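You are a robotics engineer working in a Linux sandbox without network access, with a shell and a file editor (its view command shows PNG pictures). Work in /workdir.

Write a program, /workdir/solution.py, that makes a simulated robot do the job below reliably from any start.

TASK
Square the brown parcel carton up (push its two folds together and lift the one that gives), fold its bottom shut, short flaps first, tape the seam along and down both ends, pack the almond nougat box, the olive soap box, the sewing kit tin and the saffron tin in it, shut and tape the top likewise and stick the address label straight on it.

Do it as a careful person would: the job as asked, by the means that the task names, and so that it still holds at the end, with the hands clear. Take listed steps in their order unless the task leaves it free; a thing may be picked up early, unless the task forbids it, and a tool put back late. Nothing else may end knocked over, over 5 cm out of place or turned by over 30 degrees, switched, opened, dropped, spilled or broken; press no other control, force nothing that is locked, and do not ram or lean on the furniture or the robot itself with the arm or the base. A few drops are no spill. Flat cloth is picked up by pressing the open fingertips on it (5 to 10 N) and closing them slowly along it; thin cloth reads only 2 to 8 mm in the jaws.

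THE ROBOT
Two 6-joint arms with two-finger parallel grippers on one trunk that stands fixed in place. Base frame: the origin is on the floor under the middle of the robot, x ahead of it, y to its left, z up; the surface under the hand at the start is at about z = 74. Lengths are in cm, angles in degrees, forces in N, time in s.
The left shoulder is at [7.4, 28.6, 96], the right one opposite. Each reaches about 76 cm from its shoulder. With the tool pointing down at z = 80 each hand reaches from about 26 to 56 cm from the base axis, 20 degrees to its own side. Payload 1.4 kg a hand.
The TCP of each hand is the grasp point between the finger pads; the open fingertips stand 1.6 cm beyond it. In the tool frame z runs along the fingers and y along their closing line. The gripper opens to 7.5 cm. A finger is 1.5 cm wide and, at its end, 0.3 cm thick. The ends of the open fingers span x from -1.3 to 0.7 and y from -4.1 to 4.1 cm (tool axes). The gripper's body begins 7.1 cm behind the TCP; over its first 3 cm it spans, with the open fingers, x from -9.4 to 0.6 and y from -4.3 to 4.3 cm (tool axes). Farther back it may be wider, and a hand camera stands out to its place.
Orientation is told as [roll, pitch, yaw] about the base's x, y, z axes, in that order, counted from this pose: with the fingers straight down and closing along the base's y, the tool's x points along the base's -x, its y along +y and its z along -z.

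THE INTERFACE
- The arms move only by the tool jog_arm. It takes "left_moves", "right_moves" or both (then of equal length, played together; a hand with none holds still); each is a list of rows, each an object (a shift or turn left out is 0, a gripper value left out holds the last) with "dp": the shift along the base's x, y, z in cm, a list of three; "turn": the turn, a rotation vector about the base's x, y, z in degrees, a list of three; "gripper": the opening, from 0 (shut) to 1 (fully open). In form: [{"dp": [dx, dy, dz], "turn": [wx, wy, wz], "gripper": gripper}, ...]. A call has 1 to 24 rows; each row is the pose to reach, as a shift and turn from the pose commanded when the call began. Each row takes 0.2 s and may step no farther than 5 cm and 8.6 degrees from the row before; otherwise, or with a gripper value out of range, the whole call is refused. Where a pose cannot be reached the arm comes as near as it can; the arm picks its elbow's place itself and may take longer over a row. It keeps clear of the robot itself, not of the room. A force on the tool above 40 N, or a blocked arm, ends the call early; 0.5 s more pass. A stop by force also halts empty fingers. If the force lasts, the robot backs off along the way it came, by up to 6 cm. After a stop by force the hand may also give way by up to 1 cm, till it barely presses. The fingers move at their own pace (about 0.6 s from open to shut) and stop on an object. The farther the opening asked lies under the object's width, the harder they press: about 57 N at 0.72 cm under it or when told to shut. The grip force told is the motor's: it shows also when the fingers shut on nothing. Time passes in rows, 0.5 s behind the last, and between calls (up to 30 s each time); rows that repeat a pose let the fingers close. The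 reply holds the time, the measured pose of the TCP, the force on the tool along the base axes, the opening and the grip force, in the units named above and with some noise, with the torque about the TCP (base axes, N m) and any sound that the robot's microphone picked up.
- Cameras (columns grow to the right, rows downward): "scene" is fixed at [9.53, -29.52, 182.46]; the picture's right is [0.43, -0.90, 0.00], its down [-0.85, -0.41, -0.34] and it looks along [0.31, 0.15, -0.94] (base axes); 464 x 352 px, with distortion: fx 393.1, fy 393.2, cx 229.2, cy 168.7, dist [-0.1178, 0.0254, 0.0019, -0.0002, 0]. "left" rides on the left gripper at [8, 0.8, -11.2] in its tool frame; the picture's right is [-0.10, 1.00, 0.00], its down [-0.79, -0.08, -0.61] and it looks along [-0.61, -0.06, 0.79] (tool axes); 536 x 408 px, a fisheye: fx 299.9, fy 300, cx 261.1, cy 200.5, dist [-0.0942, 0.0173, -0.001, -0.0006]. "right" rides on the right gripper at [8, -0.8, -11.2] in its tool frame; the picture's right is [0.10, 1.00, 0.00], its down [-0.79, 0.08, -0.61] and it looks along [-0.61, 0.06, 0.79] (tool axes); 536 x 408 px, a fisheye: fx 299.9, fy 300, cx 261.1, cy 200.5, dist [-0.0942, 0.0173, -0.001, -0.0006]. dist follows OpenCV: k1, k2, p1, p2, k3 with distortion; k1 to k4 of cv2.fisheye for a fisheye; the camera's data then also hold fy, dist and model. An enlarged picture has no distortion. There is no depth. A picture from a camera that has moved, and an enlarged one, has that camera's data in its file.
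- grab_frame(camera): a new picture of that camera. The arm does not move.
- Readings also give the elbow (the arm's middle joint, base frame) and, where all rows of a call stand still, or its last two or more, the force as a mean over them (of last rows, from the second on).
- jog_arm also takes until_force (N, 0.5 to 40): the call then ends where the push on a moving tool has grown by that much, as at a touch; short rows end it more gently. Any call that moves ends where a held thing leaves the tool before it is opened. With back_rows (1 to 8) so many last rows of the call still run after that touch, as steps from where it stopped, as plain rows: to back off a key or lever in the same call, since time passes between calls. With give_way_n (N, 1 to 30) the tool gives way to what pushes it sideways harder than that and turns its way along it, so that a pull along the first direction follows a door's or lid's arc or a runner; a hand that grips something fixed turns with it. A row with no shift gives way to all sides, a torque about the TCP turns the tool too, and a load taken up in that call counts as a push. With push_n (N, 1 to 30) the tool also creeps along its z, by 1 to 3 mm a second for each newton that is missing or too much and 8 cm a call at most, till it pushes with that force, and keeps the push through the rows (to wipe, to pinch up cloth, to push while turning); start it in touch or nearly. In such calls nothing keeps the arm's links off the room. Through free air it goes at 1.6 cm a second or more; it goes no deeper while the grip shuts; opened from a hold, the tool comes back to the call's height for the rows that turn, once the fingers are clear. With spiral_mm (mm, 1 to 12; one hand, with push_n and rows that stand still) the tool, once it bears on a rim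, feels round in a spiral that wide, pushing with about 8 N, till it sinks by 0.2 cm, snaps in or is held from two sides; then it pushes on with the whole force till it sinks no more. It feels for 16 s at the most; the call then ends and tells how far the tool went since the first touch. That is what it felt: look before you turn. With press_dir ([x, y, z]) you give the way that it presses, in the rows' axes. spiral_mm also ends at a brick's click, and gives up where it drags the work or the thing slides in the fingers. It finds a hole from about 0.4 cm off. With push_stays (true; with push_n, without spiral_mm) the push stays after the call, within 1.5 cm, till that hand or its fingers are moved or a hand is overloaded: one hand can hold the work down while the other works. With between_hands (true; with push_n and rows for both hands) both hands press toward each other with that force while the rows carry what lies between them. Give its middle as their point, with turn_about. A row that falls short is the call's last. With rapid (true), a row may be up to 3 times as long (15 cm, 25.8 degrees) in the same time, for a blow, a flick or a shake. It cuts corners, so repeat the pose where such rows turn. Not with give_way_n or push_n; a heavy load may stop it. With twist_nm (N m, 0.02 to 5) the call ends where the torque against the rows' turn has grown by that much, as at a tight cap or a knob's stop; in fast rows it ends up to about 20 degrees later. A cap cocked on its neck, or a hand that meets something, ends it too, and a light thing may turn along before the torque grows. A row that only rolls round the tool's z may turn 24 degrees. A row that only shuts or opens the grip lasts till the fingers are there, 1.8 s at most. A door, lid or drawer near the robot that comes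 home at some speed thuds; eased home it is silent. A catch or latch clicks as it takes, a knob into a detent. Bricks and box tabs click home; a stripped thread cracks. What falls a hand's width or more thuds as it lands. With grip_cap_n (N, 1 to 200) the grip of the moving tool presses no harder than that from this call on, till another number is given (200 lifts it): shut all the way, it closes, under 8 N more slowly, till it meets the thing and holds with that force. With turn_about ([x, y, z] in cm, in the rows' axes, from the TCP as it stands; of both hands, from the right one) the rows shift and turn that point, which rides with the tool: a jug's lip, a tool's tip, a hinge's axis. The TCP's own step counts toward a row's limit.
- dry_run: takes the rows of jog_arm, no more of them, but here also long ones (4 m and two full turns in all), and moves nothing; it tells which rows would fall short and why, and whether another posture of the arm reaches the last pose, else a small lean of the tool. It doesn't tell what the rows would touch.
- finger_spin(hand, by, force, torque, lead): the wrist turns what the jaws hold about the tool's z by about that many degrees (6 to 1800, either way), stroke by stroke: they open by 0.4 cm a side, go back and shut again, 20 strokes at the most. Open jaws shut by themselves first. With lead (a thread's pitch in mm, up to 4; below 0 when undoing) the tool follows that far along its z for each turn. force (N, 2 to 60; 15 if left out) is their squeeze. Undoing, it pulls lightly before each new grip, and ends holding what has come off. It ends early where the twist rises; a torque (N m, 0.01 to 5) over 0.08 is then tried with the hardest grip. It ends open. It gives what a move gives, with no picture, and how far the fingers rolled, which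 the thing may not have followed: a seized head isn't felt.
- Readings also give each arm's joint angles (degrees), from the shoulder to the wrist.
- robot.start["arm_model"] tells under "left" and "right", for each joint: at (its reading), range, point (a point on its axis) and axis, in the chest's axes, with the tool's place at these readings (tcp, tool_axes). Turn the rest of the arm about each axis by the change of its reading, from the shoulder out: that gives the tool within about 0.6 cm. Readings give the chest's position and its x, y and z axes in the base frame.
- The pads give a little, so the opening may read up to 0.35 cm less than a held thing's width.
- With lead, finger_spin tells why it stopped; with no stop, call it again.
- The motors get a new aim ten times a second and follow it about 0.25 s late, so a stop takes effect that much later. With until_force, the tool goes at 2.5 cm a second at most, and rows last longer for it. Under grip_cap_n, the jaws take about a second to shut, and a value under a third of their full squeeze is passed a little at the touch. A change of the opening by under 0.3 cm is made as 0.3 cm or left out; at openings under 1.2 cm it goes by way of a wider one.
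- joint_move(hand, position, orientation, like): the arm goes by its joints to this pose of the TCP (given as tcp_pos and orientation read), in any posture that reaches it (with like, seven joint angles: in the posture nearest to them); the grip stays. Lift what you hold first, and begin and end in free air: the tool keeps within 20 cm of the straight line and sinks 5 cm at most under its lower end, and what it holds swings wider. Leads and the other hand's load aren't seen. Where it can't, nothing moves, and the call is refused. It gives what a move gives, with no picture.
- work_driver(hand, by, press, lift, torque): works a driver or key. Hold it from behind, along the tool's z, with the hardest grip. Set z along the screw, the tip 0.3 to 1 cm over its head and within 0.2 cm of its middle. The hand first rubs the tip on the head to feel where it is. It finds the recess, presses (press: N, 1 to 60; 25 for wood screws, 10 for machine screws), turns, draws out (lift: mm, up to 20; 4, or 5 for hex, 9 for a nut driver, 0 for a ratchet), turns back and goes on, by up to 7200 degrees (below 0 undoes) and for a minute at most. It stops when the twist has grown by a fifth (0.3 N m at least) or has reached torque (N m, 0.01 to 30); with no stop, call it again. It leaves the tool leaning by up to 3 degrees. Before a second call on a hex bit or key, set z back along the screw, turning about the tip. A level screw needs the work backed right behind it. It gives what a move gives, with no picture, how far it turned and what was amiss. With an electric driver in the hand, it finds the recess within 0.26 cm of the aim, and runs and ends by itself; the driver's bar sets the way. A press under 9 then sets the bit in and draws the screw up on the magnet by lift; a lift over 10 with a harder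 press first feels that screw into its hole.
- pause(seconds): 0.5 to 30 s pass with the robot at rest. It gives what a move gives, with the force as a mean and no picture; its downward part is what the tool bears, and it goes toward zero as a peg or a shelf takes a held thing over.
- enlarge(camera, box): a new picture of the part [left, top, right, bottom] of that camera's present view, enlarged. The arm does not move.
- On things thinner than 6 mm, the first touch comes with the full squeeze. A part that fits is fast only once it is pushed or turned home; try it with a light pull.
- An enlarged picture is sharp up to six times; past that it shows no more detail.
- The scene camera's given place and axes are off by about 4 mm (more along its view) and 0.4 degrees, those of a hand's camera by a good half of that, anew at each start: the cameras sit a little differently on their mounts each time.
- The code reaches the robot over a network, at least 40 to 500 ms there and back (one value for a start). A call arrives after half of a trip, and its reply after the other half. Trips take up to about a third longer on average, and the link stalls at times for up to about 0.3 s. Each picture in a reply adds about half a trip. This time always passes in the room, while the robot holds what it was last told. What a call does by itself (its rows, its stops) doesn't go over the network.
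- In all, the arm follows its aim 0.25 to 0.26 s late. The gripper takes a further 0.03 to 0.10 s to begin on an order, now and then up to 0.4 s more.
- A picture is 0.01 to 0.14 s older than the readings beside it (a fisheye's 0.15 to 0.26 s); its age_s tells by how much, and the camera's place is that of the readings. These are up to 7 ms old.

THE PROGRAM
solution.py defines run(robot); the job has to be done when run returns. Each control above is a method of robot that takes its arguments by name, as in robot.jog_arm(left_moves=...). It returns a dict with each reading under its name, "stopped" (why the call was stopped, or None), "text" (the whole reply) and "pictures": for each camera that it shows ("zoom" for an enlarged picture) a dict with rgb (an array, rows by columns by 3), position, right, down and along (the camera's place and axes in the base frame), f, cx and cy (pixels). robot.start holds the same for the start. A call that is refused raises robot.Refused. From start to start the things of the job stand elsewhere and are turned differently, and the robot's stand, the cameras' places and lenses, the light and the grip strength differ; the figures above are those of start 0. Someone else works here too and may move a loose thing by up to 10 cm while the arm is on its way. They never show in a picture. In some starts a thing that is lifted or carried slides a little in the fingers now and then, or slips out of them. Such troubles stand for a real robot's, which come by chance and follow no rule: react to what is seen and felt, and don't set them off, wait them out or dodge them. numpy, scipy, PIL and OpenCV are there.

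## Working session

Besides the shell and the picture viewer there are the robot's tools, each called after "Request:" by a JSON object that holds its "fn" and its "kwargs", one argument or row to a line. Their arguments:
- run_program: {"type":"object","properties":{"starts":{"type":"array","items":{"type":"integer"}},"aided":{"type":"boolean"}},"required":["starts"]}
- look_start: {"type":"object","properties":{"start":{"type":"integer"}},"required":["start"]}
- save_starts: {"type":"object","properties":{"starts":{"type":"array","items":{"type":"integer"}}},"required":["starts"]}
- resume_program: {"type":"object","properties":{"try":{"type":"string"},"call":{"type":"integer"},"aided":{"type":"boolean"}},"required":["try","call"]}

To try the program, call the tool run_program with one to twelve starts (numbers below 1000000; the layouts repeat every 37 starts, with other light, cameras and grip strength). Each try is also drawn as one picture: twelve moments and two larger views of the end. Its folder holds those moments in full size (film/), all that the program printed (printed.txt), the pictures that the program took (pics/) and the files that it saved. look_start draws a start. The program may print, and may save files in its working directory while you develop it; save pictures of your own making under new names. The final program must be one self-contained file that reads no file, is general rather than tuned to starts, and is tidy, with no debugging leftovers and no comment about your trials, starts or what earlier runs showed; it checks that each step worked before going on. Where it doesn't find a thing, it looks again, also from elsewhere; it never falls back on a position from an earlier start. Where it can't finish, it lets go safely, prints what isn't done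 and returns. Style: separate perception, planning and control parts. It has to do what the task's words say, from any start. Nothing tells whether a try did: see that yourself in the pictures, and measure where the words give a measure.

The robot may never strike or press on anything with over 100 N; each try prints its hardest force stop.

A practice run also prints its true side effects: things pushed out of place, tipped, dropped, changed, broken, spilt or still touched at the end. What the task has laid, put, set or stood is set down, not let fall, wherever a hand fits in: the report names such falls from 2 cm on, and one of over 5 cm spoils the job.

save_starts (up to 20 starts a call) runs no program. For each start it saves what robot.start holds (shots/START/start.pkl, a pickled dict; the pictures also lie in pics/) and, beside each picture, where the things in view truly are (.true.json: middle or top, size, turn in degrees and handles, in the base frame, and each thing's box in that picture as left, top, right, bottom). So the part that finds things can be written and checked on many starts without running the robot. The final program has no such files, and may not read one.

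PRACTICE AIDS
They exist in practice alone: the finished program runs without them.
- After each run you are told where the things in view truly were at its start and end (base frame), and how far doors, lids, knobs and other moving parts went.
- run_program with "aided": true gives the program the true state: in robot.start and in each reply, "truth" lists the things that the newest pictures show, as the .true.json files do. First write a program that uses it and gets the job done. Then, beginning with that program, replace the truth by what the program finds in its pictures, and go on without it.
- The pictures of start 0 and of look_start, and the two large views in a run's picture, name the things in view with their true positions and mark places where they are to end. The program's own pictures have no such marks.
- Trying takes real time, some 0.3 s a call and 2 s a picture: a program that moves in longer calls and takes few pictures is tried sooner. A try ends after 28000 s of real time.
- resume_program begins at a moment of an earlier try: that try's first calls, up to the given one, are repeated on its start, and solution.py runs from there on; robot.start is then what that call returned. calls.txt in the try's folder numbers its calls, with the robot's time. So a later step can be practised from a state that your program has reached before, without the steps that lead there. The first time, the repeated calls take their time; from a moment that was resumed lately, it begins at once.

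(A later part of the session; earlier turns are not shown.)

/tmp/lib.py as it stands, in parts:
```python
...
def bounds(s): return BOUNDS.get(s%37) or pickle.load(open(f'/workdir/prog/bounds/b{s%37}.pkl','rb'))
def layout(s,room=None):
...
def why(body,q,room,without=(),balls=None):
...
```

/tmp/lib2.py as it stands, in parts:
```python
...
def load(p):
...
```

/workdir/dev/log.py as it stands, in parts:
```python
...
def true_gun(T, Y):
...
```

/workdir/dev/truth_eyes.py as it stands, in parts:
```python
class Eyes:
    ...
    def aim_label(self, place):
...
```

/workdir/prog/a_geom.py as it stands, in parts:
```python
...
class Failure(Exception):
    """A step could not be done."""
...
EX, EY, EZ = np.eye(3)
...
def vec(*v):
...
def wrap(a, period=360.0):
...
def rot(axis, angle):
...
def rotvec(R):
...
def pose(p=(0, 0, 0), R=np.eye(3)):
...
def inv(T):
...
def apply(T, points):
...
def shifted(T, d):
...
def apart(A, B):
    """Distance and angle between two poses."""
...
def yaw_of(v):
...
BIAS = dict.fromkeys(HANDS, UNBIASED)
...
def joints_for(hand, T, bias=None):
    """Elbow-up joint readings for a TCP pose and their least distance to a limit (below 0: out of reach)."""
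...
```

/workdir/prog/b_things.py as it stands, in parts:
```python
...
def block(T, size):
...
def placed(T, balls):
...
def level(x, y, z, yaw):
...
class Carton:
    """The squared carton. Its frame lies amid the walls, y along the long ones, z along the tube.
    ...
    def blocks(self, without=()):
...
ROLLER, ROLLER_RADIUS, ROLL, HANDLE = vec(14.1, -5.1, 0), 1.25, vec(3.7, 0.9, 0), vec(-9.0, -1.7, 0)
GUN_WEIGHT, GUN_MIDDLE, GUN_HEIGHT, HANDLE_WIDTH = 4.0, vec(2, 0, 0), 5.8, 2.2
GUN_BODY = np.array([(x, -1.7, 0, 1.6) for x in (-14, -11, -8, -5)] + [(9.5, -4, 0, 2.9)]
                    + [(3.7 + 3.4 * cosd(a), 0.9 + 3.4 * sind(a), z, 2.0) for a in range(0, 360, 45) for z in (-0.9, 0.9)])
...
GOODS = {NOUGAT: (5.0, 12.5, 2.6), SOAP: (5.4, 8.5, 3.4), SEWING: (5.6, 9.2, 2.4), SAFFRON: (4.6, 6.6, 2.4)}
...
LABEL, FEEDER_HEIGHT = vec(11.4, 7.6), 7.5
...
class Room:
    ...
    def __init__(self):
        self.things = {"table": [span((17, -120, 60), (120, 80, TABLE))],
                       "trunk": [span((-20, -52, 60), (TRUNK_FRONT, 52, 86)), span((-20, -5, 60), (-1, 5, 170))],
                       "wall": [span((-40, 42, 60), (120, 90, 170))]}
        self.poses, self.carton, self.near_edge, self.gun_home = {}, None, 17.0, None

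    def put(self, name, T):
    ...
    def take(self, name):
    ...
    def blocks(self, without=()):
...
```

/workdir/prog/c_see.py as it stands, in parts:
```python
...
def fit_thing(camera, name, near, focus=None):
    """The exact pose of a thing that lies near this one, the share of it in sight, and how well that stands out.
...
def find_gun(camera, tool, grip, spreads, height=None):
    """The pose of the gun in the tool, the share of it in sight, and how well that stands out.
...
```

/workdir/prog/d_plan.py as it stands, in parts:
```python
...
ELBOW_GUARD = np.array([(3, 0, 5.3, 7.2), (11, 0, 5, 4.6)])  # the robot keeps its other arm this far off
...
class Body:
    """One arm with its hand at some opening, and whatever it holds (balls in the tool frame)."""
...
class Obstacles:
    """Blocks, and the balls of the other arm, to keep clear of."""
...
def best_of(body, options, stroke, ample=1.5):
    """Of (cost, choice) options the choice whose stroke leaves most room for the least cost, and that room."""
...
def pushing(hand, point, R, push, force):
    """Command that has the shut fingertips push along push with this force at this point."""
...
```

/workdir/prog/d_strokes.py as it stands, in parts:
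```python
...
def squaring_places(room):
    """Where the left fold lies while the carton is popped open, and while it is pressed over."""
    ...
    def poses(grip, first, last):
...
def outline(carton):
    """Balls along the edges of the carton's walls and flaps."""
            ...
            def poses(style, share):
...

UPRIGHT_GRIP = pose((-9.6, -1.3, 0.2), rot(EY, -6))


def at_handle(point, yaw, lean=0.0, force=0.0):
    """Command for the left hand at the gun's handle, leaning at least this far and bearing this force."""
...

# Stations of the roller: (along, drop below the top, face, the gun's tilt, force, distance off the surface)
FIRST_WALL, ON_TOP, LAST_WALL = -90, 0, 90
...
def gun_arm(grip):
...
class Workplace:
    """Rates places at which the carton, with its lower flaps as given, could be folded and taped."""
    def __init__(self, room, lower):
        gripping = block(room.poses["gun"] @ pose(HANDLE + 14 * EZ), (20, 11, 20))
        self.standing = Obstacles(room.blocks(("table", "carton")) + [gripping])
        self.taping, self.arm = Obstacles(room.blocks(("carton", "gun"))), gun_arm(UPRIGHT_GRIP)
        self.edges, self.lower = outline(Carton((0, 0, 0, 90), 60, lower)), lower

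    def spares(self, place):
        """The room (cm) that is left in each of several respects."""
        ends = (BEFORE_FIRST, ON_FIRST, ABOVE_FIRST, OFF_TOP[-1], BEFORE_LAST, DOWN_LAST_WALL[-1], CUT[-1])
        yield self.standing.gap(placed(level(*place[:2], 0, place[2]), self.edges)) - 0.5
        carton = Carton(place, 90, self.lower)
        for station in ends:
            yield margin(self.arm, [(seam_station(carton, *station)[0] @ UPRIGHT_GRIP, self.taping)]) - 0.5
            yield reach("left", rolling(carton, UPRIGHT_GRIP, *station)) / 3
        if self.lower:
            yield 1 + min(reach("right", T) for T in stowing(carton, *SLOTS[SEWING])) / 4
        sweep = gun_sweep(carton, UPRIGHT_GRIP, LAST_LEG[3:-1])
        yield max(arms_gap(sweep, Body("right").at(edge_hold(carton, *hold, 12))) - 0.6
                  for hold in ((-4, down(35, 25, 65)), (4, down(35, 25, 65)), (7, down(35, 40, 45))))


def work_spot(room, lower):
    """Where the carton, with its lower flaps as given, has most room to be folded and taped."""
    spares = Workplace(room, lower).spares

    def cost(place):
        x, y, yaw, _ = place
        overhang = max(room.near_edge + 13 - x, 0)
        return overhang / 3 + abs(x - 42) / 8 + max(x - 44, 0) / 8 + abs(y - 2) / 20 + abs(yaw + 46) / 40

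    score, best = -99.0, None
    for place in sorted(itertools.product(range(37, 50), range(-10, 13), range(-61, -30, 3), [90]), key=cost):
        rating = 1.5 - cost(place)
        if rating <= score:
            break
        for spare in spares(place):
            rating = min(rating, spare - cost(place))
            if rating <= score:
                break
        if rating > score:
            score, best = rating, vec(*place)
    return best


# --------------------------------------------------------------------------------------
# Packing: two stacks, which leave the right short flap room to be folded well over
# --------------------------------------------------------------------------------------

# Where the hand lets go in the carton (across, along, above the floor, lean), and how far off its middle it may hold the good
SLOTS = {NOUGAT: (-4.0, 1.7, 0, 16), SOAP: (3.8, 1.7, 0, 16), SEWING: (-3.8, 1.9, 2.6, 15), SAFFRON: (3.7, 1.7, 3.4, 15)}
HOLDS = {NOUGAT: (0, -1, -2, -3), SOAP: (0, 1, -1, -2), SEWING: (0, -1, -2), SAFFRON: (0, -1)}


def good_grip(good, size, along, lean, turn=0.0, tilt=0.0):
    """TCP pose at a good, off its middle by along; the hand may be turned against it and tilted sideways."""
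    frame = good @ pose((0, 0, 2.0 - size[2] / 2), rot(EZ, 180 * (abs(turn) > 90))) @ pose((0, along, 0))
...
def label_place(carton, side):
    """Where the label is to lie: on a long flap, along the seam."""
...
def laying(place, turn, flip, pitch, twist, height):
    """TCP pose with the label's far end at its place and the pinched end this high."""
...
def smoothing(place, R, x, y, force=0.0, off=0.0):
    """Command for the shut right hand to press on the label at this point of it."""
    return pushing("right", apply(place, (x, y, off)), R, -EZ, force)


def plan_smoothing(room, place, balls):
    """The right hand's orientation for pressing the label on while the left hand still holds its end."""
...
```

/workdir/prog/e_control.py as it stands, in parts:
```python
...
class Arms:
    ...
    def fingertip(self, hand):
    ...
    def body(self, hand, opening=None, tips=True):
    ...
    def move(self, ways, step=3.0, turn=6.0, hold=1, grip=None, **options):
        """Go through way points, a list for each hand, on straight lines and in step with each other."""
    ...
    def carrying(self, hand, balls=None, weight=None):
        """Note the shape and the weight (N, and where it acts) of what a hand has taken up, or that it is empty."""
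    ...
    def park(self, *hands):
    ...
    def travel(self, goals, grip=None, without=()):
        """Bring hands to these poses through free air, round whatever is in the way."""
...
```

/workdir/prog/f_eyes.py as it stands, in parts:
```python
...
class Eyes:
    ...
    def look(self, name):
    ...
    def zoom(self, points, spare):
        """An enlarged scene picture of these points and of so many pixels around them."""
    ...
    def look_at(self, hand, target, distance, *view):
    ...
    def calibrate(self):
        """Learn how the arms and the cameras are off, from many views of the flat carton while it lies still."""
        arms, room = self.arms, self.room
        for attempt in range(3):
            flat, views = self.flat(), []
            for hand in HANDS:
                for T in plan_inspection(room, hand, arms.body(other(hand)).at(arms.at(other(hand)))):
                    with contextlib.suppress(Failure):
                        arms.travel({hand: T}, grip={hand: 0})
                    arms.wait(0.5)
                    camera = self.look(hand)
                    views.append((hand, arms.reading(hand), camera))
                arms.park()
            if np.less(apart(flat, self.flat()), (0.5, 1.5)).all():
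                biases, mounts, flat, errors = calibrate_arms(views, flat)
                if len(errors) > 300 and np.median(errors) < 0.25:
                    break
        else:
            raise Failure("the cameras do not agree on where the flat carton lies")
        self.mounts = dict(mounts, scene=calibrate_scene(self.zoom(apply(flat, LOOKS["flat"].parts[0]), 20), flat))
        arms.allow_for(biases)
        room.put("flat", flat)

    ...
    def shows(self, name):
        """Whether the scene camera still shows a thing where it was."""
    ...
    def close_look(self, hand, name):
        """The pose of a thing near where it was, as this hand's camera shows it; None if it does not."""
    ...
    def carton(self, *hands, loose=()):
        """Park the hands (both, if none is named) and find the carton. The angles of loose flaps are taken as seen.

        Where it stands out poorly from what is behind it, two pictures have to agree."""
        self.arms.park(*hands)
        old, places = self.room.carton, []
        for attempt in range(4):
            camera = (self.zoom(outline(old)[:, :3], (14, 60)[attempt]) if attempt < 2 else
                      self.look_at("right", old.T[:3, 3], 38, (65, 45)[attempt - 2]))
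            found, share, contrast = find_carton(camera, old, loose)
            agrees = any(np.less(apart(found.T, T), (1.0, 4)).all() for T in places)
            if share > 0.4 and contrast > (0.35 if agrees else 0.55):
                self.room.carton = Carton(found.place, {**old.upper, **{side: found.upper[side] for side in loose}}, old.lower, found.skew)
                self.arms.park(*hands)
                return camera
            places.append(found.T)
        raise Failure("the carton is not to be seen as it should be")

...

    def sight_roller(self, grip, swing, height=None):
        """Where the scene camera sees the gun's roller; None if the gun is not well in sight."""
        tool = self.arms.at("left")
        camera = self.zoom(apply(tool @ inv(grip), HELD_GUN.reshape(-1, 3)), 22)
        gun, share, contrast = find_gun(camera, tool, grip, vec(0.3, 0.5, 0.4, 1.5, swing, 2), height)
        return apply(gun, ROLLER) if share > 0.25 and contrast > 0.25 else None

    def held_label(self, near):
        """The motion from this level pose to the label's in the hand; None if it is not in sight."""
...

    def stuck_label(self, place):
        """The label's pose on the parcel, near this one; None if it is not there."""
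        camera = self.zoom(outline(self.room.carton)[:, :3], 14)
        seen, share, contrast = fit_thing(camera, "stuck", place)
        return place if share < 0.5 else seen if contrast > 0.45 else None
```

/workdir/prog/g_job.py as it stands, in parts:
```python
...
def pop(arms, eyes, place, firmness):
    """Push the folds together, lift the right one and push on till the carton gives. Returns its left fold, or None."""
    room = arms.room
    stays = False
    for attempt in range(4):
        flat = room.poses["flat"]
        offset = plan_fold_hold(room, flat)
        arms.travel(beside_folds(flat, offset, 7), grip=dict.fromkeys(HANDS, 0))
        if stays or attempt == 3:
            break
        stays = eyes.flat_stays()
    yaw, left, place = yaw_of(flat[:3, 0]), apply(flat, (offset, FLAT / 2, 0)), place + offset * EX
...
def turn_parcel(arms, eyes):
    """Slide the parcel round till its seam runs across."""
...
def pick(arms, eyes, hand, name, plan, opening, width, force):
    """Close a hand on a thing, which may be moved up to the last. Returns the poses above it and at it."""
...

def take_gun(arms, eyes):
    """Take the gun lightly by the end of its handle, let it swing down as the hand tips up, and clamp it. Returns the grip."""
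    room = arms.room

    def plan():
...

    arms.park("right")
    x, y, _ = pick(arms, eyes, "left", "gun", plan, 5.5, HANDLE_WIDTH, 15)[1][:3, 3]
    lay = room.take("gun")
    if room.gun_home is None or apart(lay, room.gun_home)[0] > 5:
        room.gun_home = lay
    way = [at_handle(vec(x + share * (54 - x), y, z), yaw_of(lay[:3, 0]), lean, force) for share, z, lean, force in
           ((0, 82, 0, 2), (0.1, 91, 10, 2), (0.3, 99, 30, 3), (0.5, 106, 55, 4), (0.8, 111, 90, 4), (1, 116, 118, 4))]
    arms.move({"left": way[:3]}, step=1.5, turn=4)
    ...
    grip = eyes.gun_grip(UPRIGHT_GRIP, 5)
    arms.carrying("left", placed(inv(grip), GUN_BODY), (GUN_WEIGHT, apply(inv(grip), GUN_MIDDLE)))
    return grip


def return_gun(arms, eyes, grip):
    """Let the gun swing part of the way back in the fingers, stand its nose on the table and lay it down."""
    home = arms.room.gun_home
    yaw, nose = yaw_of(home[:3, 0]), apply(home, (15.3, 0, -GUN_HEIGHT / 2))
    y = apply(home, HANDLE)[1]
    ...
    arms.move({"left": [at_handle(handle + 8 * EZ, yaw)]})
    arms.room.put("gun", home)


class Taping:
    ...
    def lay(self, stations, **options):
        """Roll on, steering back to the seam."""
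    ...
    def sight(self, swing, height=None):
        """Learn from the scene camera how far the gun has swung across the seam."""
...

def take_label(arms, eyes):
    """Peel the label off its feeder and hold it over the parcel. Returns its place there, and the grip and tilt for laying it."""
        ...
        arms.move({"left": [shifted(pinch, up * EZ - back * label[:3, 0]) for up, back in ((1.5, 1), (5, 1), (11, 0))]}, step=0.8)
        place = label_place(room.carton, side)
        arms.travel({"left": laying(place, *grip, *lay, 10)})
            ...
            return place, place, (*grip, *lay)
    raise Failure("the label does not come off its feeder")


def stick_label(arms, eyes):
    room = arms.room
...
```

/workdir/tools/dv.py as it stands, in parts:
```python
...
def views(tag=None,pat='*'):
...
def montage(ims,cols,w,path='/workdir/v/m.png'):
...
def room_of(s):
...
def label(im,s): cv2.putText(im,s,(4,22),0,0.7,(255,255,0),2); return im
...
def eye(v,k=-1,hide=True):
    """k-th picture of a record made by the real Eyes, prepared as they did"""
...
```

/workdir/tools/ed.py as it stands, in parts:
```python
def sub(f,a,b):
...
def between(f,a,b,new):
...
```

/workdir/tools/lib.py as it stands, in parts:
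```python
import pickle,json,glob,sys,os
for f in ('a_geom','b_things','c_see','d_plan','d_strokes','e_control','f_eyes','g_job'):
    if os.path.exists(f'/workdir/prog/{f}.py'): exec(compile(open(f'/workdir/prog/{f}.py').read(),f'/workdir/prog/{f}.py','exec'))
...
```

```bash
cd /workdir && export OMP_NUM_THREADS=1 OPENBLAS_NUM_THREADS=1; sed -i 's/span((-20, -5, 60), (-1, 5, 170))/span((-20, -5, 60), (0.7, 5, 170))/' prog/b_things.py && cat > /tmp/g1.py <<'E'
exec(open('/workdir/tools/lib.py').read())
for s in range(37):
    room=layout(s); room.take('flat'); g=room.poses['gun']; l=room.poses['label']
    gap=Obstacles(room.things['label']).gap(placed(g,GUN_BODY))
    out=f'{s} e{room.near_edge:.0f} gun{np.round(g[:2,3]).astype(int)} {yaw_of(g[:3,0]):.0f} lab{np.round(l[:2,3]-g[:2,3]).astype(int)} gap {gap:.1f}'
    for lower in (0,90):
        p=work_spot(room,lower); sp=np.array(list(Workplace(room,lower).spares(p)))
        out+=f' | {p[:3].astype(int)} min {sp.min():.1f}@{sp.argmin()}'
    print(out,flush=True)
E
time python3 /tmp/g1.py
```

```text
0 e21 gun[45 27] 4 lab[ 2 15] gap 2.7 | [ 42   2 -49] min 2.0@15 | [ 42   2 -49] min 2.3@16
1 e25 gun[47 22] 2 lab[11 15] gap 4.0 | [ 42  -1 -55] min 1.5@0 | [ 42  -1 -55] min 1.5@0
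2 e21 gun[44 36] 0 lab[ 1 16] gap 3.7 | [ 42   2 -49] min 2.0@15 | [ 42   3 -46] min 1.8@16
3 e31 gun[55 32] 0 lab[ 3 17] gap 3.3 | [ 44   3 -49] min 1.7@15 | [ 44   2 -49] min 2.1@16
4 e17 gun[40 15] -2 lab[10 17] gap 5.7 | [ 41  -2 -49] min -0.5@0 | [ 42   0 -37] min -1.8@0
5 e27 gun[51 30] 1 lab[ 0 16] gap 4.1 | [ 42   2 -49] min 2.0@15 | [ 42   3 -46] min 1.8@16
6 e26 gun[48 22] -2 lab[-11  15] gap 4.6 | [ 42  -2 -55] min 2.1@0 | [ 42  -2 -55] min 1.9@16
7 e27 gun[49 26] 0 lab[ 1 16] gap 3.7 | [ 42   2 -49] min 2.0@15 | [ 42   2 -49] min 2.3@0
8 e31 gun[55 18] 0 lab[ 1 16] gap 3.3 | [ 43  -6 -55] min 1.2@15 | [ 43  -5 -58] min 1.0@16
9 e26 gun[48 20] -2 lab[-1 19] gap 5.6 | [ 42  -3 -55] min 1.6@0 | [ 42  -3 -58] min 1.9@0
10 e21 gun[42 32] 0 lab[ 0 17] gap 4.4 | [ 42   2 -49] min 2.0@15 | [ 42   3 -46] min 1.8@16
11 e21 gun[47 16] 6 lab[ 1 16] gap 3.1 | [ 43  -7 -55] min 1.0@15 | [ 44  -4 -58] min 0.5@5
12 e21 gun[45 21] -2 lab[-6 15] gap 3.1 | [ 42  -2 -55] min 1.6@0 | [ 40  -2 -52] min 0.1@1
13 e20 gun[41 31] -4 lab[ 1 17] gap 5.2 | [ 40   4 -46] min 1.5@11 | [ 38   4 -40] min 0.8@11
14 e21 gun[45 37] 1 lab[-1 16] gap 4.0 | [ 41   5 -46] min 1.9@15 | [ 40   7 -43] min 1.5@3
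15 e19 gun[43 22] 1 lab[12 15] gap 4.9 | [ 42  -1 -52] min 1.4@1 | [ 43   1 -46] min 0.6@16
16 e21 gun[46 31] -2 lab[ 1 18] gap 2.8 | [ 42   2 -49] min 2.0@15 | [ 42   3 -46] min 1.8@16
17 e36 gun[60 19] -2 lab[ 2 19] gap 5.8 | [ 43  -5 -55] min 1.4@5 | [ 43  -4 -58] min 1.5@0
18 e16 gun[39 32] 0 lab[ 1 16] gap 3.7 | [ 42   2 -49] min 2.0@15 | [ 41   5 -43] min 1.6@1
19 e16 gun[40 31] 4 lab[11 16] gap 5.0 | [ 40   4 -46] min 1.5@11 | [ 40   4 -46] min 1.5@11
20 e21 gun[43 31] 6 lab[11 16] gap 4.7 | [ 41   5 -46] min 1.6@1 | [ 39   4 -40] min 0.9@16
21 e26 gun[52 26] 1 lab[-10  17] gap 5.9 | [ 42   1 -49] min 1.5@15 | [ 42   1 -49] min 1.7@16
22 e17 gun[36 22] 1 lab[-4 14] gap 2.2 | [ 40   1 -49] min 0.9@0 | [ 40   1 -46] min 0.9@16
23 e26 gun[52 27] -1 lab[-12  16] gap 6.6 | [ 42   2 -49] min 2.0@15 | [ 42   3 -46] min 1.8@16
24 e17 gun[46 31] -1 lab[ 4 16] gap 3.2 | [ 42   2 -49] min 1.7@1 | [ 40   6 -40] min 1.4@16
25 e21 gun[43 26] -3 lab[-4 15] gap 5.2 | [ 42   2 -49] min 2.0@15 | [ 42   2 -49] min 2.3@0
26 e21 gun[41 22] 1 lab[-1 17] gap 5.0 | [ 42   0 -52] min 2.4@0 | [ 42   0 -52] min 2.2@16
27 e21 gun[44 22] 0 lab[ 1 16] gap 3.7 | [ 42  -1 -55] min 1.5@0 | [ 42  -1 -55] min 1.5@0
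28 e31 gun[54 27] 1 lab[ 3 15] gap 2.2 | [ 44   3 -49] min 1.7@15 | [ 44   2 -49] min 1.6@1
29 e21 gun[46 16] -1 lab[-8 16] gap 4.3 | [ 43  -6 -55] min 1.2@15 | [ 42  -4 -55] min -0.2@1
30 e31 gun[54 26] 0 lab[ 1 16] gap 3.7 | [ 44   2 -52] min 2.0@5 | [ 44   2 -49] min 2.1@16
31 e27 gun[52 16] 6 lab[-11  18] gap 6.7 | [ 41  -7 -58] min 0.9@15 | [ 42  -7 -61] min 0.6@16
32 e21 gun[45 26] 2 lab[ 3 15] gap 2.9 | [ 42   2 -49] min 1.7@0 | [ 39   2 -46] min 0.7@11
33 e16 gun[39 32] 0 lab[ 1 16] gap 3.7 | [ 42   2 -49] min 2.0@15 | [ 41   5 -43] min 1.5@1
34 e18 gun[38 27] -1 lab[-3 15] gap 3.9 | [ 42   4 -46] min 1.4@15 | [ 40   5 -43] min 1.7@3
35 e30 gun[66 38] 6 lab[-13  17] gap 7.4 | [ 43   2 -49] min 1.7@15 | [ 43   3 -46] min 1.7@16
36 e21 gun[46 16] -2 lab[-10  18] gap 6.1 | [ 43  -7 -55] min 1.0@15 | [ 43  -5 -58] min 0.9@1
real	1m48.759s
user	1m44.328s
sys	0m4.367s
```

```bash
cd /workdir && export OMP_NUM_THREADS=1 OPENBLAS_NUM_THREADS=1; cat > /tmp/j1.py <<'E'
exec(open('/workdir/tools/dv.py').read())
for run,ns in (('143_start41',(179,240,321)),('143_start29',(387,))):
    v=list(views('close_look',run))[0]; BIAS.update(v['before']['bias'])
    TR=pickle.load(open(f'/workdir/runs/{run}/trace.pkl','rb'))
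    for e in TR:
        if e['n'] in ns:
            r=room_of(e['room']); g=r.poses['gun']; B=Body('left',5.5)
            print(e['n'],r.carton.place,Workplace(r,r.carton.lower).spares(r.carton.place).__next__())
            for lean in (0,8,16,24):
              print('  ',lean,[why(B,joints_for('left',at_handle(apply(g,(-10.3,-1.7,0)),yaw_of(g[:3,0]),lean)@pose())[0],r,('gun','table'))])
E
python3 /tmp/j1.py; grep -h "find gun" runs/14[23]*/log.txt | cut -c1-80
```

```text
179 [ 38.45  -5.2  -54.55  90.  ] 0.6586157037400682
   0 ['-0.3 c9[-11,-7,-14]']
   8 ['0.2 c9[-11,-7,-14]']
   16 ['0.1 trunk[8,0,-12]']
   24 ['-1.0 trunk[8,0,-12]']
240 [ 37.75  -5.9  -57.4   90.  ] -0.4688110471461435
   0 ['-1.2 c9[-10,-3,-17]']
   8 ['-0.6 c2[-11,-7,-14]']
   16 ['0.5 c11[-10,-7,-15]']
   24 ['1.0 trunk[8,0,-12]']
321 [ 37.55  -6.   -58.75  90.  ] 0.5939157973673934
   0 ['-0.3 c9[-10,-3,-17]']
   8 ['-0.1 c2[-11,-7,-14]']
   16 ['0.6 trunk[8,0,-12]']
   24 ['-0.5 trunk[8,0,-12]']
387 [ 38.15  -6.6  -55.2   90.  ] -0.01958250024742192
   0 ['0.6 c9[-7,-5,-6]']
   8 ['1.0 c9[-7,-5,-6]']
   16 ['1.5 c9[-7,-5,-6]']
   24 ['2.2 c9[-7,-5,-6]']
  [57] find gun [46.9, 22.3] 3 err [-0.1, -0.0, 0.0] 1
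  [211] find gun [47.5, 21.7] 2 err [-0.2, 0.0, 0.0] 0
  [405] find gun [47.6, 21.6] 2 err [-0.1, -0.0, 0.0] -0
  [58] find gun [43.4, 21.6] 1 err [0.0, -0.1, 0.0] 0
  [219] find gun [44.1, 20.8] 0 err [-0.1, -0.1, 0.0] 0
  [423] find gun [44.2, 20.9] 0 err [-0.1, -0.1, 0.0] 0
  [54] find gun [55.1, 17.5] 0 no truth
  [206] find gun [55.5, 16.5] 0 no truth
  [468] find gun [55.5, 16.3] 0 no truth
  [59] find gun [46.9, 16.0] 6 err [0.2, -0.1, 0.0] -0
  [229] find gun [47.8, 15.1] 5 err [0.2, -0.0, 0.0] 0
  [426] find gun [47.8, 15.1] 4 err [0.2, -0.1, 0.0] -0
  [489] find gun [47.7, 15.1] 4 err [0.2, 0.0, 0.0] 0
  [58] find gun [45.7, 15.8] -1 err [0.1, -0.2, 0.0] 0
  [212] find gun [46.5, 15.0] -1 err [0.2, -0.2, 0.0] -0
  [448] find gun [46.3, 15.1] -1 err [0.1, -0.0, 0.0] 1
  [524] find gun [45.7, 14.3] 14 err [0.1, -0.1, 0.0] 0
  [53] find gun [46.9, 15.7] -2 err [0.4, -0.2, 0.0] -0
  [207] find gun [48.0, 15.0] -3 err [0.4, -0.1, 0.0] -0
  [416] find gun [48.1, 14.9] -3 err [0.4, -0.1, 0.0] 0
  [57] find gun [40.1, 14.8] -2 err [0.1, -0.1, 0.0] 0
  [228] find gun [40.9, 13.9] -10 err [-1.6, -0.1, 0.0] -9
  [311] find gun [41.0, 14.5] -5 err [-0.0, 0.6, 0.0] -2
  [387] find gun [41.3, 14.5] -5 err [-0.0, 0.6, 0.0] -2
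```

```bash
cd /workdir && export OMP_NUM_THREADS=1 OPENBLAS_NUM_THREADS=1; cat > /tmp/gg.py <<'E'
exec(open('/workdir/tools/dv.py').read())
ims=[]
for v in views('gun_grip','1[34]*'):
    if v['args'][1]!=5: continue
    c=eye(v); tool=v['at']['left']
    gun,share,con=find_gun(c,tool,UPRIGHT_GRIP,vec(1.5,.1,.1+5/30,1,5,1))
    t=inv(true_gun(v['truth'],tool[:3,1]))@tool if 'red tape gun' in v['truth'] else np.eye(4)
    print(v['run'],v['n'],round(share,2),round(con,2),'true',round(rotvec(t[:3,:3])[1]),round(t[0,3],1))
    if v['run']=='143_start41': ims.append(label(c.rgb.copy(),str(v['n'])))
montage(ims[:2],2,536)
E
python3 /tmp/gg.py
```

```text
Traceback (most recent call last):
  File "/tmp/gg.py", line 4, in <module>
    if v['args'][1]!=5: continue
       ~~~~~~~~~^^^
IndexError: list index out of range
```

View /workdir/v/m.png

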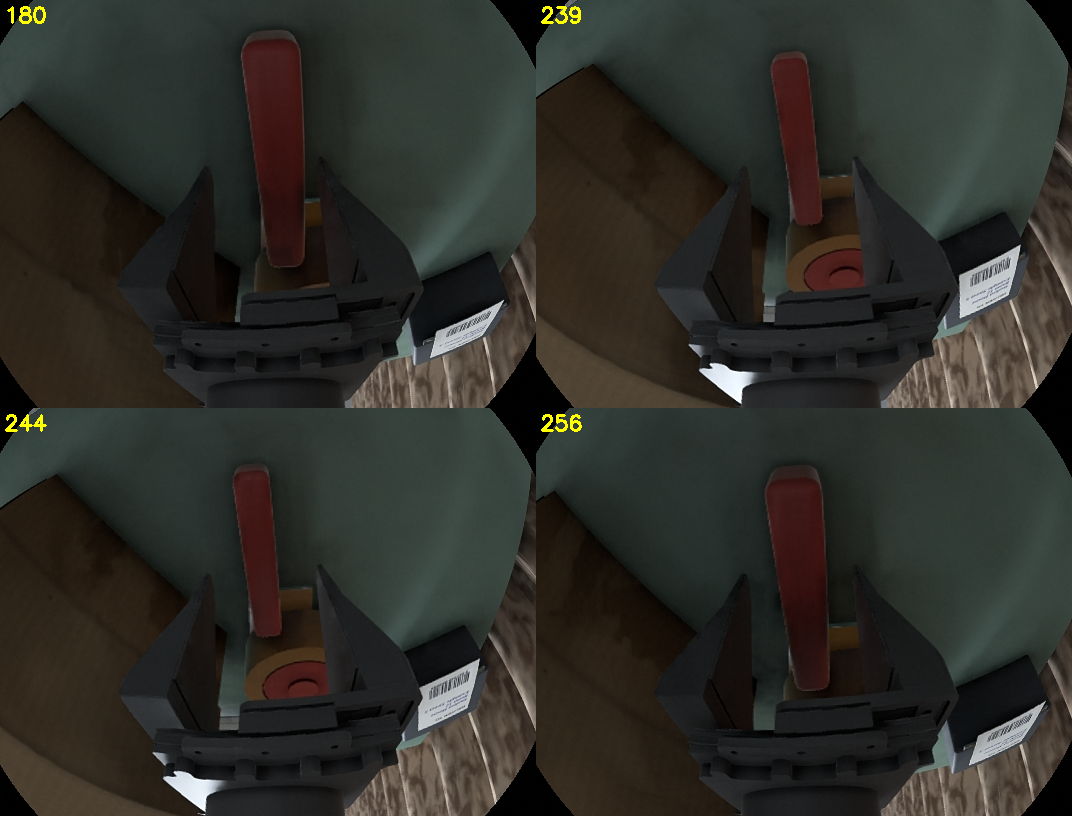

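```bash
cd /workdir && export OMP_NUM_THREADS=1 OPENBLAS_NUM_THREADS=1; sed -i "s/if v\['args'\]\[1\]!=5/if len(v['args'])<2 or v['args'][1]!=5/" /tmp/gg.py; python3 /tmp/gg.py
```

```text
138_start35 159 0.75 0.73 true -4 -9.2
138_start35 372 0.77 0.73 true -4 -9.2
138_start47 169 0.75 0.78 true 0 -9.5
138_start47 377 0.72 0.79 true -2 -9.2
138_start47 437 0.69 0.75 true 6 -9.1
138_start47 499 0.69 0.77 true 4 -9.2
138_start52 164 0.76 0.74 true -4 -9.6
138_start52 370 0.73 0.74 true -2 -9.5
138_start54 156 0.79 0.72 true -7 -9.1
138_start54 362 0.81 0.75 true -7 -9.3
142_start1 160 0.74 0.74 true -5 -8.9
142_start1 353 0.77 0.74 true -8 -9.3
142_start52 168 0.74 0.74 true -3 -9.6
142_start52 372 0.73 0.74 true 3 -9.3
142_start8 156 0.6 0.76 true -5 -9.1
142_start8 416 0.59 0.78 true -2 -9.3
143_start11 177 0.66 0.8 true -1 -8.8
143_start11 374 0.7 0.81 true -2 -8.9
143_start11 436 0.7 0.81 true 0 -8.9
143_start29 161 0.72 0.74 true -5 -9.0
143_start29 394 0.71 0.71 true -4 -8.8
143_start29 471 0.73 0.73 true -7 -8.8
143_start36 156 0.74 0.71 true -8 -9.3
143_start36 364 0.75 0.77 true -8 -9.5
143_start41 185 0.8 0.46 true 107 -8.7
143_start41 262 0.69 0.62 true -3 -9.0
143_start41 333 0.6 0.58 true -7 -8.9
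```

View /workdir/v/m.png

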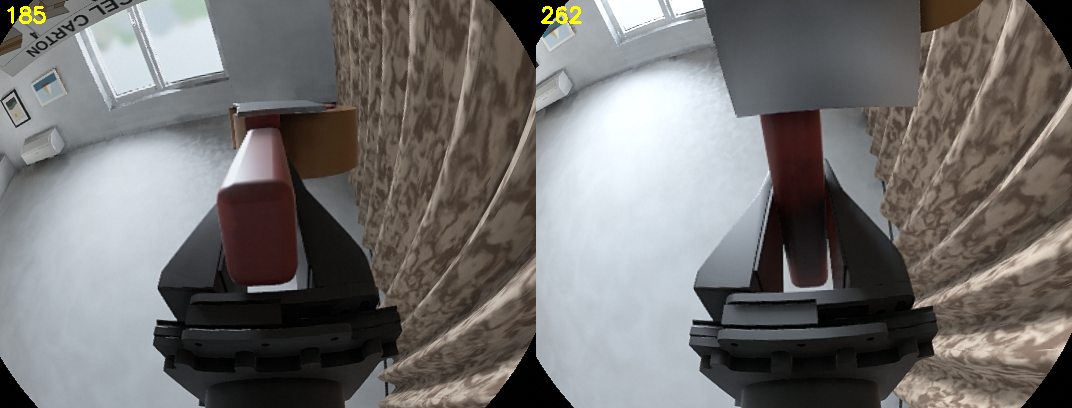

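```bash
cd /workdir && export OMP_NUM_THREADS=1 OPENBLAS_NUM_THREADS=1; cat tools/ed.py; cat > /tmp/e1.py <<'E'
exec(open('/workdir/tools/ed.py').read())
sub('d_strokes','''# Stations of the roller''','''def at_gun(gun, along, lean, up=0.0):
    return at_handle(apply(gun, (along, HANDLE[1], up)), yaw_of(gun[:3, 0]), lean)


def plan_gun_hold(room, along):
    """Poses above and at the handle of the lying gun, this far along it."""
    obstacles = Obstacles(room.blocks(("gun", "table")))

    def poses(lean):
        return [at_gun(room.poses["gun"], along, lean, up) for up in (7, 0)]

    options = [(lean / 25, lean) for lean in (0, 8, 16)]
    return poses(best_of(Body("left", 5.5), options, lambda lean: [(T, obstacles) for T in poses(lean)], 1.0)[0])


# Stations of the roller''')
sub('d_strokes','''UPRIGHT_GRIP = pose((-9.6, -1.3, 0.2), rot(EY, -6))
''','''UPRIGHT_GRIP = pose((-9.6, -1.3, 0.2), rot(EY, -6))
SWING_HOLD = -10.7  # held here, the handle's end clears the gripper as the gun swings
''')
sub('d_strokes','''        gripping = block(room.poses["gun"] @ pose(HANDLE + 14 * EZ), (20, 11, 20))
        self.standing = Obstacles(room.blocks(("table", "carton")) + [gripping])
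        self.taping, self.arm = Obstacles(room.blocks(("carton", "gun"))), gun_arm(UPRIGHT_GRIP)
        self.edges, self.lower = outline(Carton((0, 0, 0, 90), 60, lower)), lower
''','''        carton = Carton((0, 0, 0, 90), 55, lower)
        self.edges, self.faces, self.lower = outline(carton), Obstacles(carton.blocks()), lower
        self.standing = Obstacles(room.blocks(("table", "carton", "flat")))
        self.fetching = Body("left", 5.5).at(at_gun(room.poses["gun"], SWING_HOLD, 5))[:-len(ELBOW_GUARD)]
        self.taping, self.arm = Obstacles(room.blocks(("carton", "flat", "gun"))), gun_arm(UPRIGHT_GRIP)
''')
sub('d_strokes','''        yield self.standing.gap(placed(level(*place[:2], 0, place[2]), self.edges)) - 0.5
''','''        motion = level(*place[:2], 0, place[2])
        yield min(self.standing.gap(placed(motion, self.edges)), self.faces.gap(placed(inv(motion), self.fetching))) - 0.5
''')
sub('d_strokes','''            score, best = rating, vec(*place)
    return best
''','''            score, best = rating, vec(*place)
    return best


def plan_gun_shift(room):
    """A short shift of the gun toward the feeder, if that gives the carton room which it lacks; else None."""
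    gun = room.poses["gun"]
    shift = np.clip(Obstacles(room.things["label"]).gap(placed(gun, GUN_BODY)) - 1.5, 0, 2.5) * EY

    def spare(T):
        room.put("gun", T)
        return min(min(Workplace(room, lower).spares(work_spot(room, lower))) for lower in (0, 90))

    return shift if min(spare(shifted(gun, shift)) - 0.3, 1.0) > spare(gun) else None
''')
sub('d_strokes','''    """Command for the shut right hand to press on the label at this point of it."""
    return pushing("right", apply(place, (x, y, off)), R, -EZ, force)''','''    """Command for the shut right hand to press on the label at this point of it. The flap gives under the push."""
    return pushing("right", apply(place, (x, y, off - force / 11)), R, -EZ, force)''')
between('g_job','def take_gun','    lay = room.take("gun")','''def make_room(arms, eyes):
    """Slide the gun aside a little if it lies too near to where the carton will stand."""
    room, shift = arms.room, plan_gun_shift(arms.room)
    if shift is None:
        return
    first = room.poses["gun"]
    above, at = pick(arms, eyes, "left", "gun", lambda: plan_gun_hold(room, -7), 5.5, HANDLE_WIDTH, 40)
    shift = shift * (apart(first, room.poses["gun"])[0] < 2)
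    arms.move({"left": [shifted(at, shift)]}, step=0.7, hold=2)
    arms.grip("left", 5.5)
    arms.move({"left": [shifted(above, shift)]})
    room.put("gun", shifted(room.poses["gun"], shift))
    eyes.close_look("left", "gun")


def take_gun(arms, eyes):
    """Take the gun lightly by the end of its handle, let it swing down as the hand tips up, and clamp it. Returns the grip."""
    room = arms.room
    arms.park("right")
    at = pick(arms, eyes, "left", "gun", lambda: plan_gun_hold(room, SWING_HOLD), 5.5, HANDLE_WIDTH, 15)[1]
    (x, y, _), first_lean = at[:3, 3], math.degrees(math.atan2(at[0, 2], -at[2, 2]))
''')
sub('g_job','''yaw_of(lay[:3, 0]), lean, force) for share, z, lean, force in
           ((0''','''yaw_of(lay[:3, 0]), max(lean, first_lean), force) for share, z, lean, force in
           ((0''')
sub('g_job','''    arms.carrying("left", placed(inv(grip), GUN_BODY), (GUN_WEIGHT, apply(inv(grip), GUN_MIDDLE)))
    return grip
''','''    arms.carrying("left", placed(inv(grip), GUN_BODY), (GUN_WEIGHT, apply(inv(grip), GUN_MIDDLE)))
    return grip if eyes.gun_hangs(grip) else return_gun(arms, eyes, grip)
''')
sub('g_job','''    home = arms.room.gun_home
''','''    home = shifted(arms.room.gun_home, (-0.7, 0.7, 0))  # the nose skids a little as the gun comes down
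''')
sub('g_job','''    arms.room.put("gun", home)
''','''    arms.room.put("gun", arms.room.gun_home)
''')
sub('g_job','''    for attempt in range(3):
        grip = take_gun(arms, eyes)''','''    for attempt in range(4):
        grip = take_gun(arms, eyes)''')
sub('g_job','''    room = arms.room
    start, end = squaring_places(room)''','''    room = arms.room
    make_room(arms, eyes)
    start, end = squaring_places(room)''')
sub('f_eyes','''    def sight_roller(''','''    def gun_hangs(self, grip):
        """Whether the left hand's camera or the scene camera shows the gun hanging in this grip."""
        contrast = find_gun(self.look("left"), self.arms.at("left"), grip, vec(0.5, 0.1, 0.1, 1, 2, 1))[2]
        return contrast > 0.52 or self.sight_roller(grip, 5) is not None

    def sight_roller(''')
s=open('/workdir/prog/f_eyes.py').read(); i=s.index('    def stuck_label')
s=s[:i]+'''    def stuck_label(self, place):
        """The label's pose on the parcel, near this one; None if no camera shows it there."""
        for attempt in range(2):
            camera = self.look_at("right", place[:3, 3], 28) if attempt else self.zoom(outline(self.room.carton)[:, :3], 14)
            seen, share, contrast = fit_thing(camera, "stuck", place)
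            if share > 0.5 and contrast > 0.45 and apart(place, seen)[0] < 3.5:
                return seen
        return None
'''
open('/workdir/prog/f_eyes.py','w').write(s)
between('g_job','def take_label','    room = arms.room\n    for attempt in range(3):\n        arms.travel({"left": plan_viewing','''def aim_label(arms, eyes, place, hold):
    """Hold the label over its place. Returns where to aim so that it comes to lie there; None if it is not in sight."""
    arms.travel({"left": laying(place, *hold, 10)})
    motion = eyes.held_label(shifted(place, arms.fingertip("left") - apply(place, (1.5 - LABEL[0] / 2, 0, 0))))
    return None if motion is None else inv(motion) @ place


def take_label(arms, eyes):
    """Peel the label off its feeder and hold it over the parcel. Returns its place there, the aim, and the grip and tilt for laying it."""
''')
between('g_job','        place = label_place(room.carton, side)','    raise Failure("the label does not come off','''        place, hold = label_place(room.carton, side), (*grip, *lay)
        aim = aim_label(arms, eyes, place, hold)
        if aim is not None or not eyes.shows("label"):
            return place, place if aim is None else aim, hold
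''')
between('g_job','def stick_label','STEPS = ','''def lay_label(arms, place, aim, hold, force):
    """Lay the label down from its far end, hold that end with the right hand, let go of the other and press it on all over."""
    R = plan_smoothing(arms.room, place, arms.body("left").at(laying(aim, *hold, 1.2)))
    arms.travel({"right": smoothing(place, R, 9, 0, 0, 6)}, grip={"right": 0})
    arms.move({"left": [laying(aim, *hold, height) for height in (10, 7, 5.5, 4, 2.5, 1.2)]}, step=0.5, hold=2)
    arms.move({"right": [smoothing(place, R, 3.5, 0, *press) for press in ((0, 3), (0, 0), (force, 0))]}, step=1.5, hold=2)
    arms.grip("left", 0.9)
    arms.move({"left": [shifted(arms.aim["left"], up * EZ - back * place[:3, 0]) for up, back in ((0, 4), (5, 7))]}, step=0.7)
    arms.park("left")
    spots = [(0, 0), (-4.2, 0), (-4.2, 2.6), (0, 2.6), (4.2, 2.6), (4.2, -2.6), (0, -2.6), (-4.2, -2.6)]
    arms.move({"right": [smoothing(place, R, 3.5, 0, 0, 2)] + [
        smoothing(place, R, *spot, *press) for spot in spots for press in ((0, 2), (0, 0), (7, 0), (7, 0), (0, 0), (0, 2))]}, step=1.5)


def stick_label(arms, eyes):
    turn_parcel(arms, eyes)
    arms.park("right")
    place, aim, hold = take_label(arms, eyes)
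    for force in (8, 11, 14):
        lay_label(arms, place, aim, hold, force)
        eyes.carton()
        stuck = eyes.stuck_label(place)
        arms.park()
        if stuck is not None:
            break
        arms.grip("left", 0, 200, hold=4)
        aim = aim_label(arms, eyes, place, hold)
        if aim is None:
            break
    if stuck is None or abs(wrap(yaw_of(stuck[:3, 0]) - arms.room.carton.yaw, 90)) > 8:
        raise Failure("the label does not lie straight on the parcel")


''')
E
python3 /tmp/e1.py && sed -n '/^def make_room/,/^def return_gun/p;/^def aim_label/,/^def lay_label/p' prog/g_job.py
```

```text
def sub(f,a,b):
    f='/workdir/prog/'+f+'.py'
    s=open(f).read(); assert s.count(a)==1,(f,a,s.count(a)); open(f,'w').write(s.replace(a,b))
def between(f,a,b,new):
    f='/workdir/prog/'+f+'.py'
    s=open(f).read(); assert s.count(a)==1,(f,a,s.count(a)); i=s.index(a); j=s.index(b,i+1) if b else len(s); open(f,'w').write(s[:i]+new+s[j:])
def make_room(arms, eyes):
    """Slide the gun aside a little if it lies too near to where the carton will stand."""
    room, shift = arms.room, plan_gun_shift(arms.room)
    if shift is None:
        return
    first = room.poses["gun"]
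    above, at = pick(arms, eyes, "left", "gun", lambda: plan_gun_hold(room, -7), 5.5, HANDLE_WIDTH, 40)
    shift = shift * (apart(first, room.poses["gun"])[0] < 2)
    arms.move({"left": [shifted(at, shift)]}, step=0.7, hold=2)
    arms.grip("left", 5.5)
    arms.move({"left": [shifted(above, shift)]})
    room.put("gun", shifted(room.poses["gun"], shift))
    eyes.close_look("left", "gun")


def take_gun(arms, eyes):
    """Take the gun lightly by the end of its handle, let it swing down as the hand tips up, and clamp it. Returns the grip."""
    room = arms.room
    arms.park("right")
    at = pick(arms, eyes, "left", "gun", lambda: plan_gun_hold(room, SWING_HOLD), 5.5, HANDLE_WIDTH, 15)[1]
    (x, y, _), first_lean = at[:3, 3], math.degrees(math.atan2(at[0, 2], -at[2, 2]))
    lay = room.take("gun")
    if room.gun_home is None or apart(lay, room.gun_home)[0] > 5:
        room.gun_home = lay
    way = [at_handle(vec(x + share * (54 - x), y, z), yaw_of(lay[:3, 0]), max(lean, first_lean), force) for share, z, lean, force in
           ((0, 82, 0, 2), (0.1, 91, 10, 2), (0.3, 99, 30, 3), (0.5, 106, 55, 4), (0.8, 111, 90, 4), (1, 116, 118, 4))]
    arms.move({"left": way[:3]}, step=1.5, turn=4)
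    arms.carrying("left", weight=(GUN_WEIGHT, np.zeros(3)))
    arms.move({"left": way[3:]}, step=1.5, turn=4, hold=3)
    arms.grip("left", 0, 200, hold=3)
    if not arms.holds("left", HANDLE_WIDTH):
        arms.carrying("left")
        room.put("gun", lay)
        return None
    grip = eyes.gun_grip(UPRIGHT_GRIP, 5)
    arms.carrying("left", placed(inv(grip), GUN_BODY), (GUN_WEIGHT, apply(inv(grip), GUN_MIDDLE)))
    return grip if eyes.gun_hangs(grip) else return_gun(arms, eyes, grip)


def return_gun(arms, eyes, grip):
def aim_label(arms, eyes, place, hold):
    """Hold the label over its place. Returns where to aim so that it comes to lie there; None if it is not in sight."""
    arms.travel({"left": laying(place, *hold, 10)})
    motion = eyes.held_label(shifted(place, arms.fingertip("left") - apply(place, (1.5 - LABEL[0] / 2, 0, 0))))
    return None if motion is None else inv(motion) @ place


def take_label(arms, eyes):
    """Peel the label off its feeder and hold it over the parcel. Returns its place there, the aim, and the grip and tilt for laying it."""
    room = arms.room
    for attempt in range(3):
        arms.travel({"left": plan_viewing(room, "left", room.poses["label"][:3, 3], 22)}, grip={"left": 4.5})
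        if eyes.close_look("left", "label") is None:
            arms.park()
            eyes.find("label")
            continue
        label = room.poses["label"]
        grip, tilt, (side, *lay) = plan_labelling(room)
        pinch = shifted(label_grip(label, *grip, *tilt), 0.9 * EZ + 0.5 * attempt * label[:3, 0])
        arms.travel({"left": shifted(pinch, -4 * label[:3, 0])})
        arms.move({"left": [pinch]}, step=1, hold=2)
        arms.grip("left", 0, 200, hold=4)
        arms.move({"left": [shifted(pinch, up * EZ - back * label[:3, 0]) for up, back in ((1.5, 1), (5, 1), (11, 0))]}, step=0.8)
        place, hold = label_place(room.carton, side), (*grip, *lay)
        aim = aim_label(arms, eyes, place, hold)
        if aim is not None or not eyes.shows("label"):
            return place, place if aim is None else aim, hold
    raise Failure("the label does not come off its feeder")


def lay_label(arms, place, aim, hold, force):
```

```bash
cd /workdir && export OMP_NUM_THREADS=1 OPENBLAS_NUM_THREADS=1; cat > /tmp/e2.py <<'E'
exec(open('/workdir/tools/ed.py').read())
sub('g_job','''    return grip if eyes.gun_hangs(grip) else return_gun(arms, eyes, grip)
''','''    if eyes.gun_hangs(grip):
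        return grip
    return_gun(arms, eyes, grip)
    return None
''')
E
python3 /tmp/e2.py; cat > /tmp/g1.py <<'E'
exec(open('/workdir/tools/lib.py').read())
import time
for s in map(int,sys.argv[1:]):
    room=layout(s); g=room.poses['gun']; l=room.poses['label']
    t0=time.time(); sh=plan_gun_shift(room); dt=time.time()-t0
    out=f'{s} gun{np.round(g[:2,3]).astype(int)} shift {None if sh is None else round(sh[1],1)} {dt:.0f}s'
    if sh is not None: room.put('gun',shifted(g,sh))
    for lower in (0,90):
        p=work_spot(room,lower); sp=np.array(list(Workplace(room,lower).spares(p)))
        out+=f' | {p[:3].astype(int)} min {sp.min():.1f}@{sp.argmin()}'
    print(out,flush=True)
E
(python3 /tmp/g1.py 4 29 11 36 31 8 17 0 > /tmp/o1 &  python3 /tmp/g1.py 22 12 15 9 27 26 1 6 32 13 > /tmp/o2; wait; cat /tmp/o1 /tmp/o2)
```

```text
4 gun[40 15] shift None 20s | [ 41  -2 -49] min -0.7@0 | [ 42   1 -40] min -1.2@0
29 gun[46 16] shift 2.5 19s | [ 43  -5 -55] min 1.4@5 | [ 42  -2 -55] min 1.2@1
11 gun[47 16] shift 1.6 20s | [ 43  -7 -55] min 1.0@15 | [ 42  -4 -58] min 1.6@16
36 gun[46 16] shift 2.5 15s | [ 43  -5 -55] min 1.4@5 | [ 42  -3 -58] min 2.2@11
31 gun[52 16] shift 2.5 16s | [ 43  -5 -55] min 1.4@5 | [ 42  -4 -58] min 1.3@0
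8 gun[55 18] shift 1.8 14s | [ 43  -4 -55] min 1.4@5 | [ 44  -3 -55] min 1.3@0
17 gun[60 19] shift None 28s | [ 43  -5 -55] min 1.4@5 | [ 43  -4 -58] min 1.7@16
0 gun[45 27] shift None 0s | [ 42   2 -49] min 2.0@15 | [ 42   3 -46] min 1.8@16
22 gun[36 22] shift None 11s | [ 40   1 -49] min 0.9@0 | [ 40   1 -46] min 0.9@16
12 gun[45 21] shift 1.6 15s | [ 42  -1 -52] min 1.9@15 | [ 42   2 -46] min 0.7@0
15 gun[43 22] shift None 2s | [ 42  -1 -52] min 1.4@1 | [ 41   1 -49] min 1.1@0
9 gun[48 20] shift None 2s | [ 42  -3 -55] min 1.8@0 | [ 42  -2 -55] min 1.9@16
27 gun[44 22] shift None 2s | [ 42  -1 -55] min 1.5@0 | [ 42   0 -52] min 2.1@0
26 gun[41 22] shift None 1s | [ 42   0 -52] min 2.3@0 | [ 42   0 -52] min 2.2@16
1 gun[47 22] shift None 1s | [ 41  -1 -52] min 1.6@15 | [ 42   0 -52] min 1.5@0
6 gun[48 22] shift None 1s | [ 42  -1 -52] min 1.7@0 | [ 42  -1 -52] min 1.6@16
32 gun[45 26] shift 1.4 12s | [ 42   2 -49] min 1.7@1 | [ 39   3 -43] min 1.1@11
13 gun[41 31] shift None 14s | [ 40   4 -46] min 1.5@11 | [ 39   8 -37] min 1.0@16
```

```bash
cd /workdir && export OMP_NUM_THREADS=1 OPENBLAS_NUM_THREADS=1; cat > /tmp/g2.py <<'E'
exec(open('/workdir/tools/lib.py').read())
room=layout(4); room.take('flat'); g=room.poses['gun']; print(bounds(4),room.poses['label'][:3,3]); print({k:np.round(room.poses[k][:2,3]) for k in GOODS})
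for sh in (0,2.5,3.5):
  room.put('gun',shifted(g,sh*EY))
  for lower in (0,90):
    W=Workplace(room,lower); p=work_spot(room,lower); sp=np.array(list(W.spares(p))); m=level(*p[:2],0,p[2])
    print(sh,lower,p[:3],np.round(sp,1),{k:round(Obstacles(b).gap(placed(m,W.edges)),1) for k,b in room.things.items() if k in('gun','leaflet','trunk')},round(W.faces.gap(placed(inv(m),W.fetching)),1))
E
python3 /tmp/g2.py
```

```text
[16.9 42.2 57.4 20. ] [50.4 31.7 81.5]
{'almond nougat box': array([ 47., -53.]), 'olive soap box': array([ 35., -49.]), 'sewing kit tin': array([ 25., -43.]), 'saffron tin': array([ 54., -36.])}
0 0 [ 41.  -2. -49.] [-0.7 -0.3 12.9  0.9 11.8  4.3 12.5  2.  17.4  2.  13.9  1.8 12.6  5.3 21.8 -0.2] {'trunk': np.float64(9.1), 'gun': np.float64(0.0), 'leaflet': np.float64(1.4)} -0.2
0 90 [ 42.   1. -40.] [-1.2 -1.   7.  -1.   7.1 -0.8 11.8  3.4 11.9  3.4  8.7  3.3  7.8  5.3 18.8  4.6 -0.5] {'trunk': np.float64(10.5), 'gun': np.float64(-0.7), 'leaflet': np.float64(0.8)} -0.2
2.5 0 [ 42.   1. -46.] [-0.6  0.  12.5  0.8 11.4  0.5 12.5  3.  17.3  3.1 13.7  2.8 12.3  5.3 21.7 -0. ] {'trunk': np.float64(10.2), 'gun': np.float64(0.0), 'leaflet': np.float64(0.5)} -0.1
2.5 90 [ 42.   1. -40.] [-1.2 -1.   7.  -1.   7.1 -0.8 11.8  3.4 11.9  3.4  8.7  3.3  7.8  5.3 18.8  4.6 -0.5] {'trunk': np.float64(10.5), 'gun': np.float64(-0.7), 'leaflet': np.float64(0.8)} 1.1
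3.5 0 [ 42.   0. -46.] [-0.5 -0.3 12.8  0.8 11.8  1.5 12.9  3.  17.4  2.9 13.9  2.7 12.5  5.3 21.5 -0.5] {'trunk': np.float64(10.2), 'gun': np.float64(0.0), 'leaflet': np.float64(0.5)} 0.2
3.5 90 [ 42.   1. -40.] [-1.2 -1.   7.  -1.   7.1 -0.8 11.8  3.4 11.9  3.4  8.7  3.3  7.8  5.3 18.8  4.6 -0.5] {'trunk': np.float64(10.5), 'gun': np.float64(-0.7), 'leaflet': np.float64(0.8)} 1.8
```

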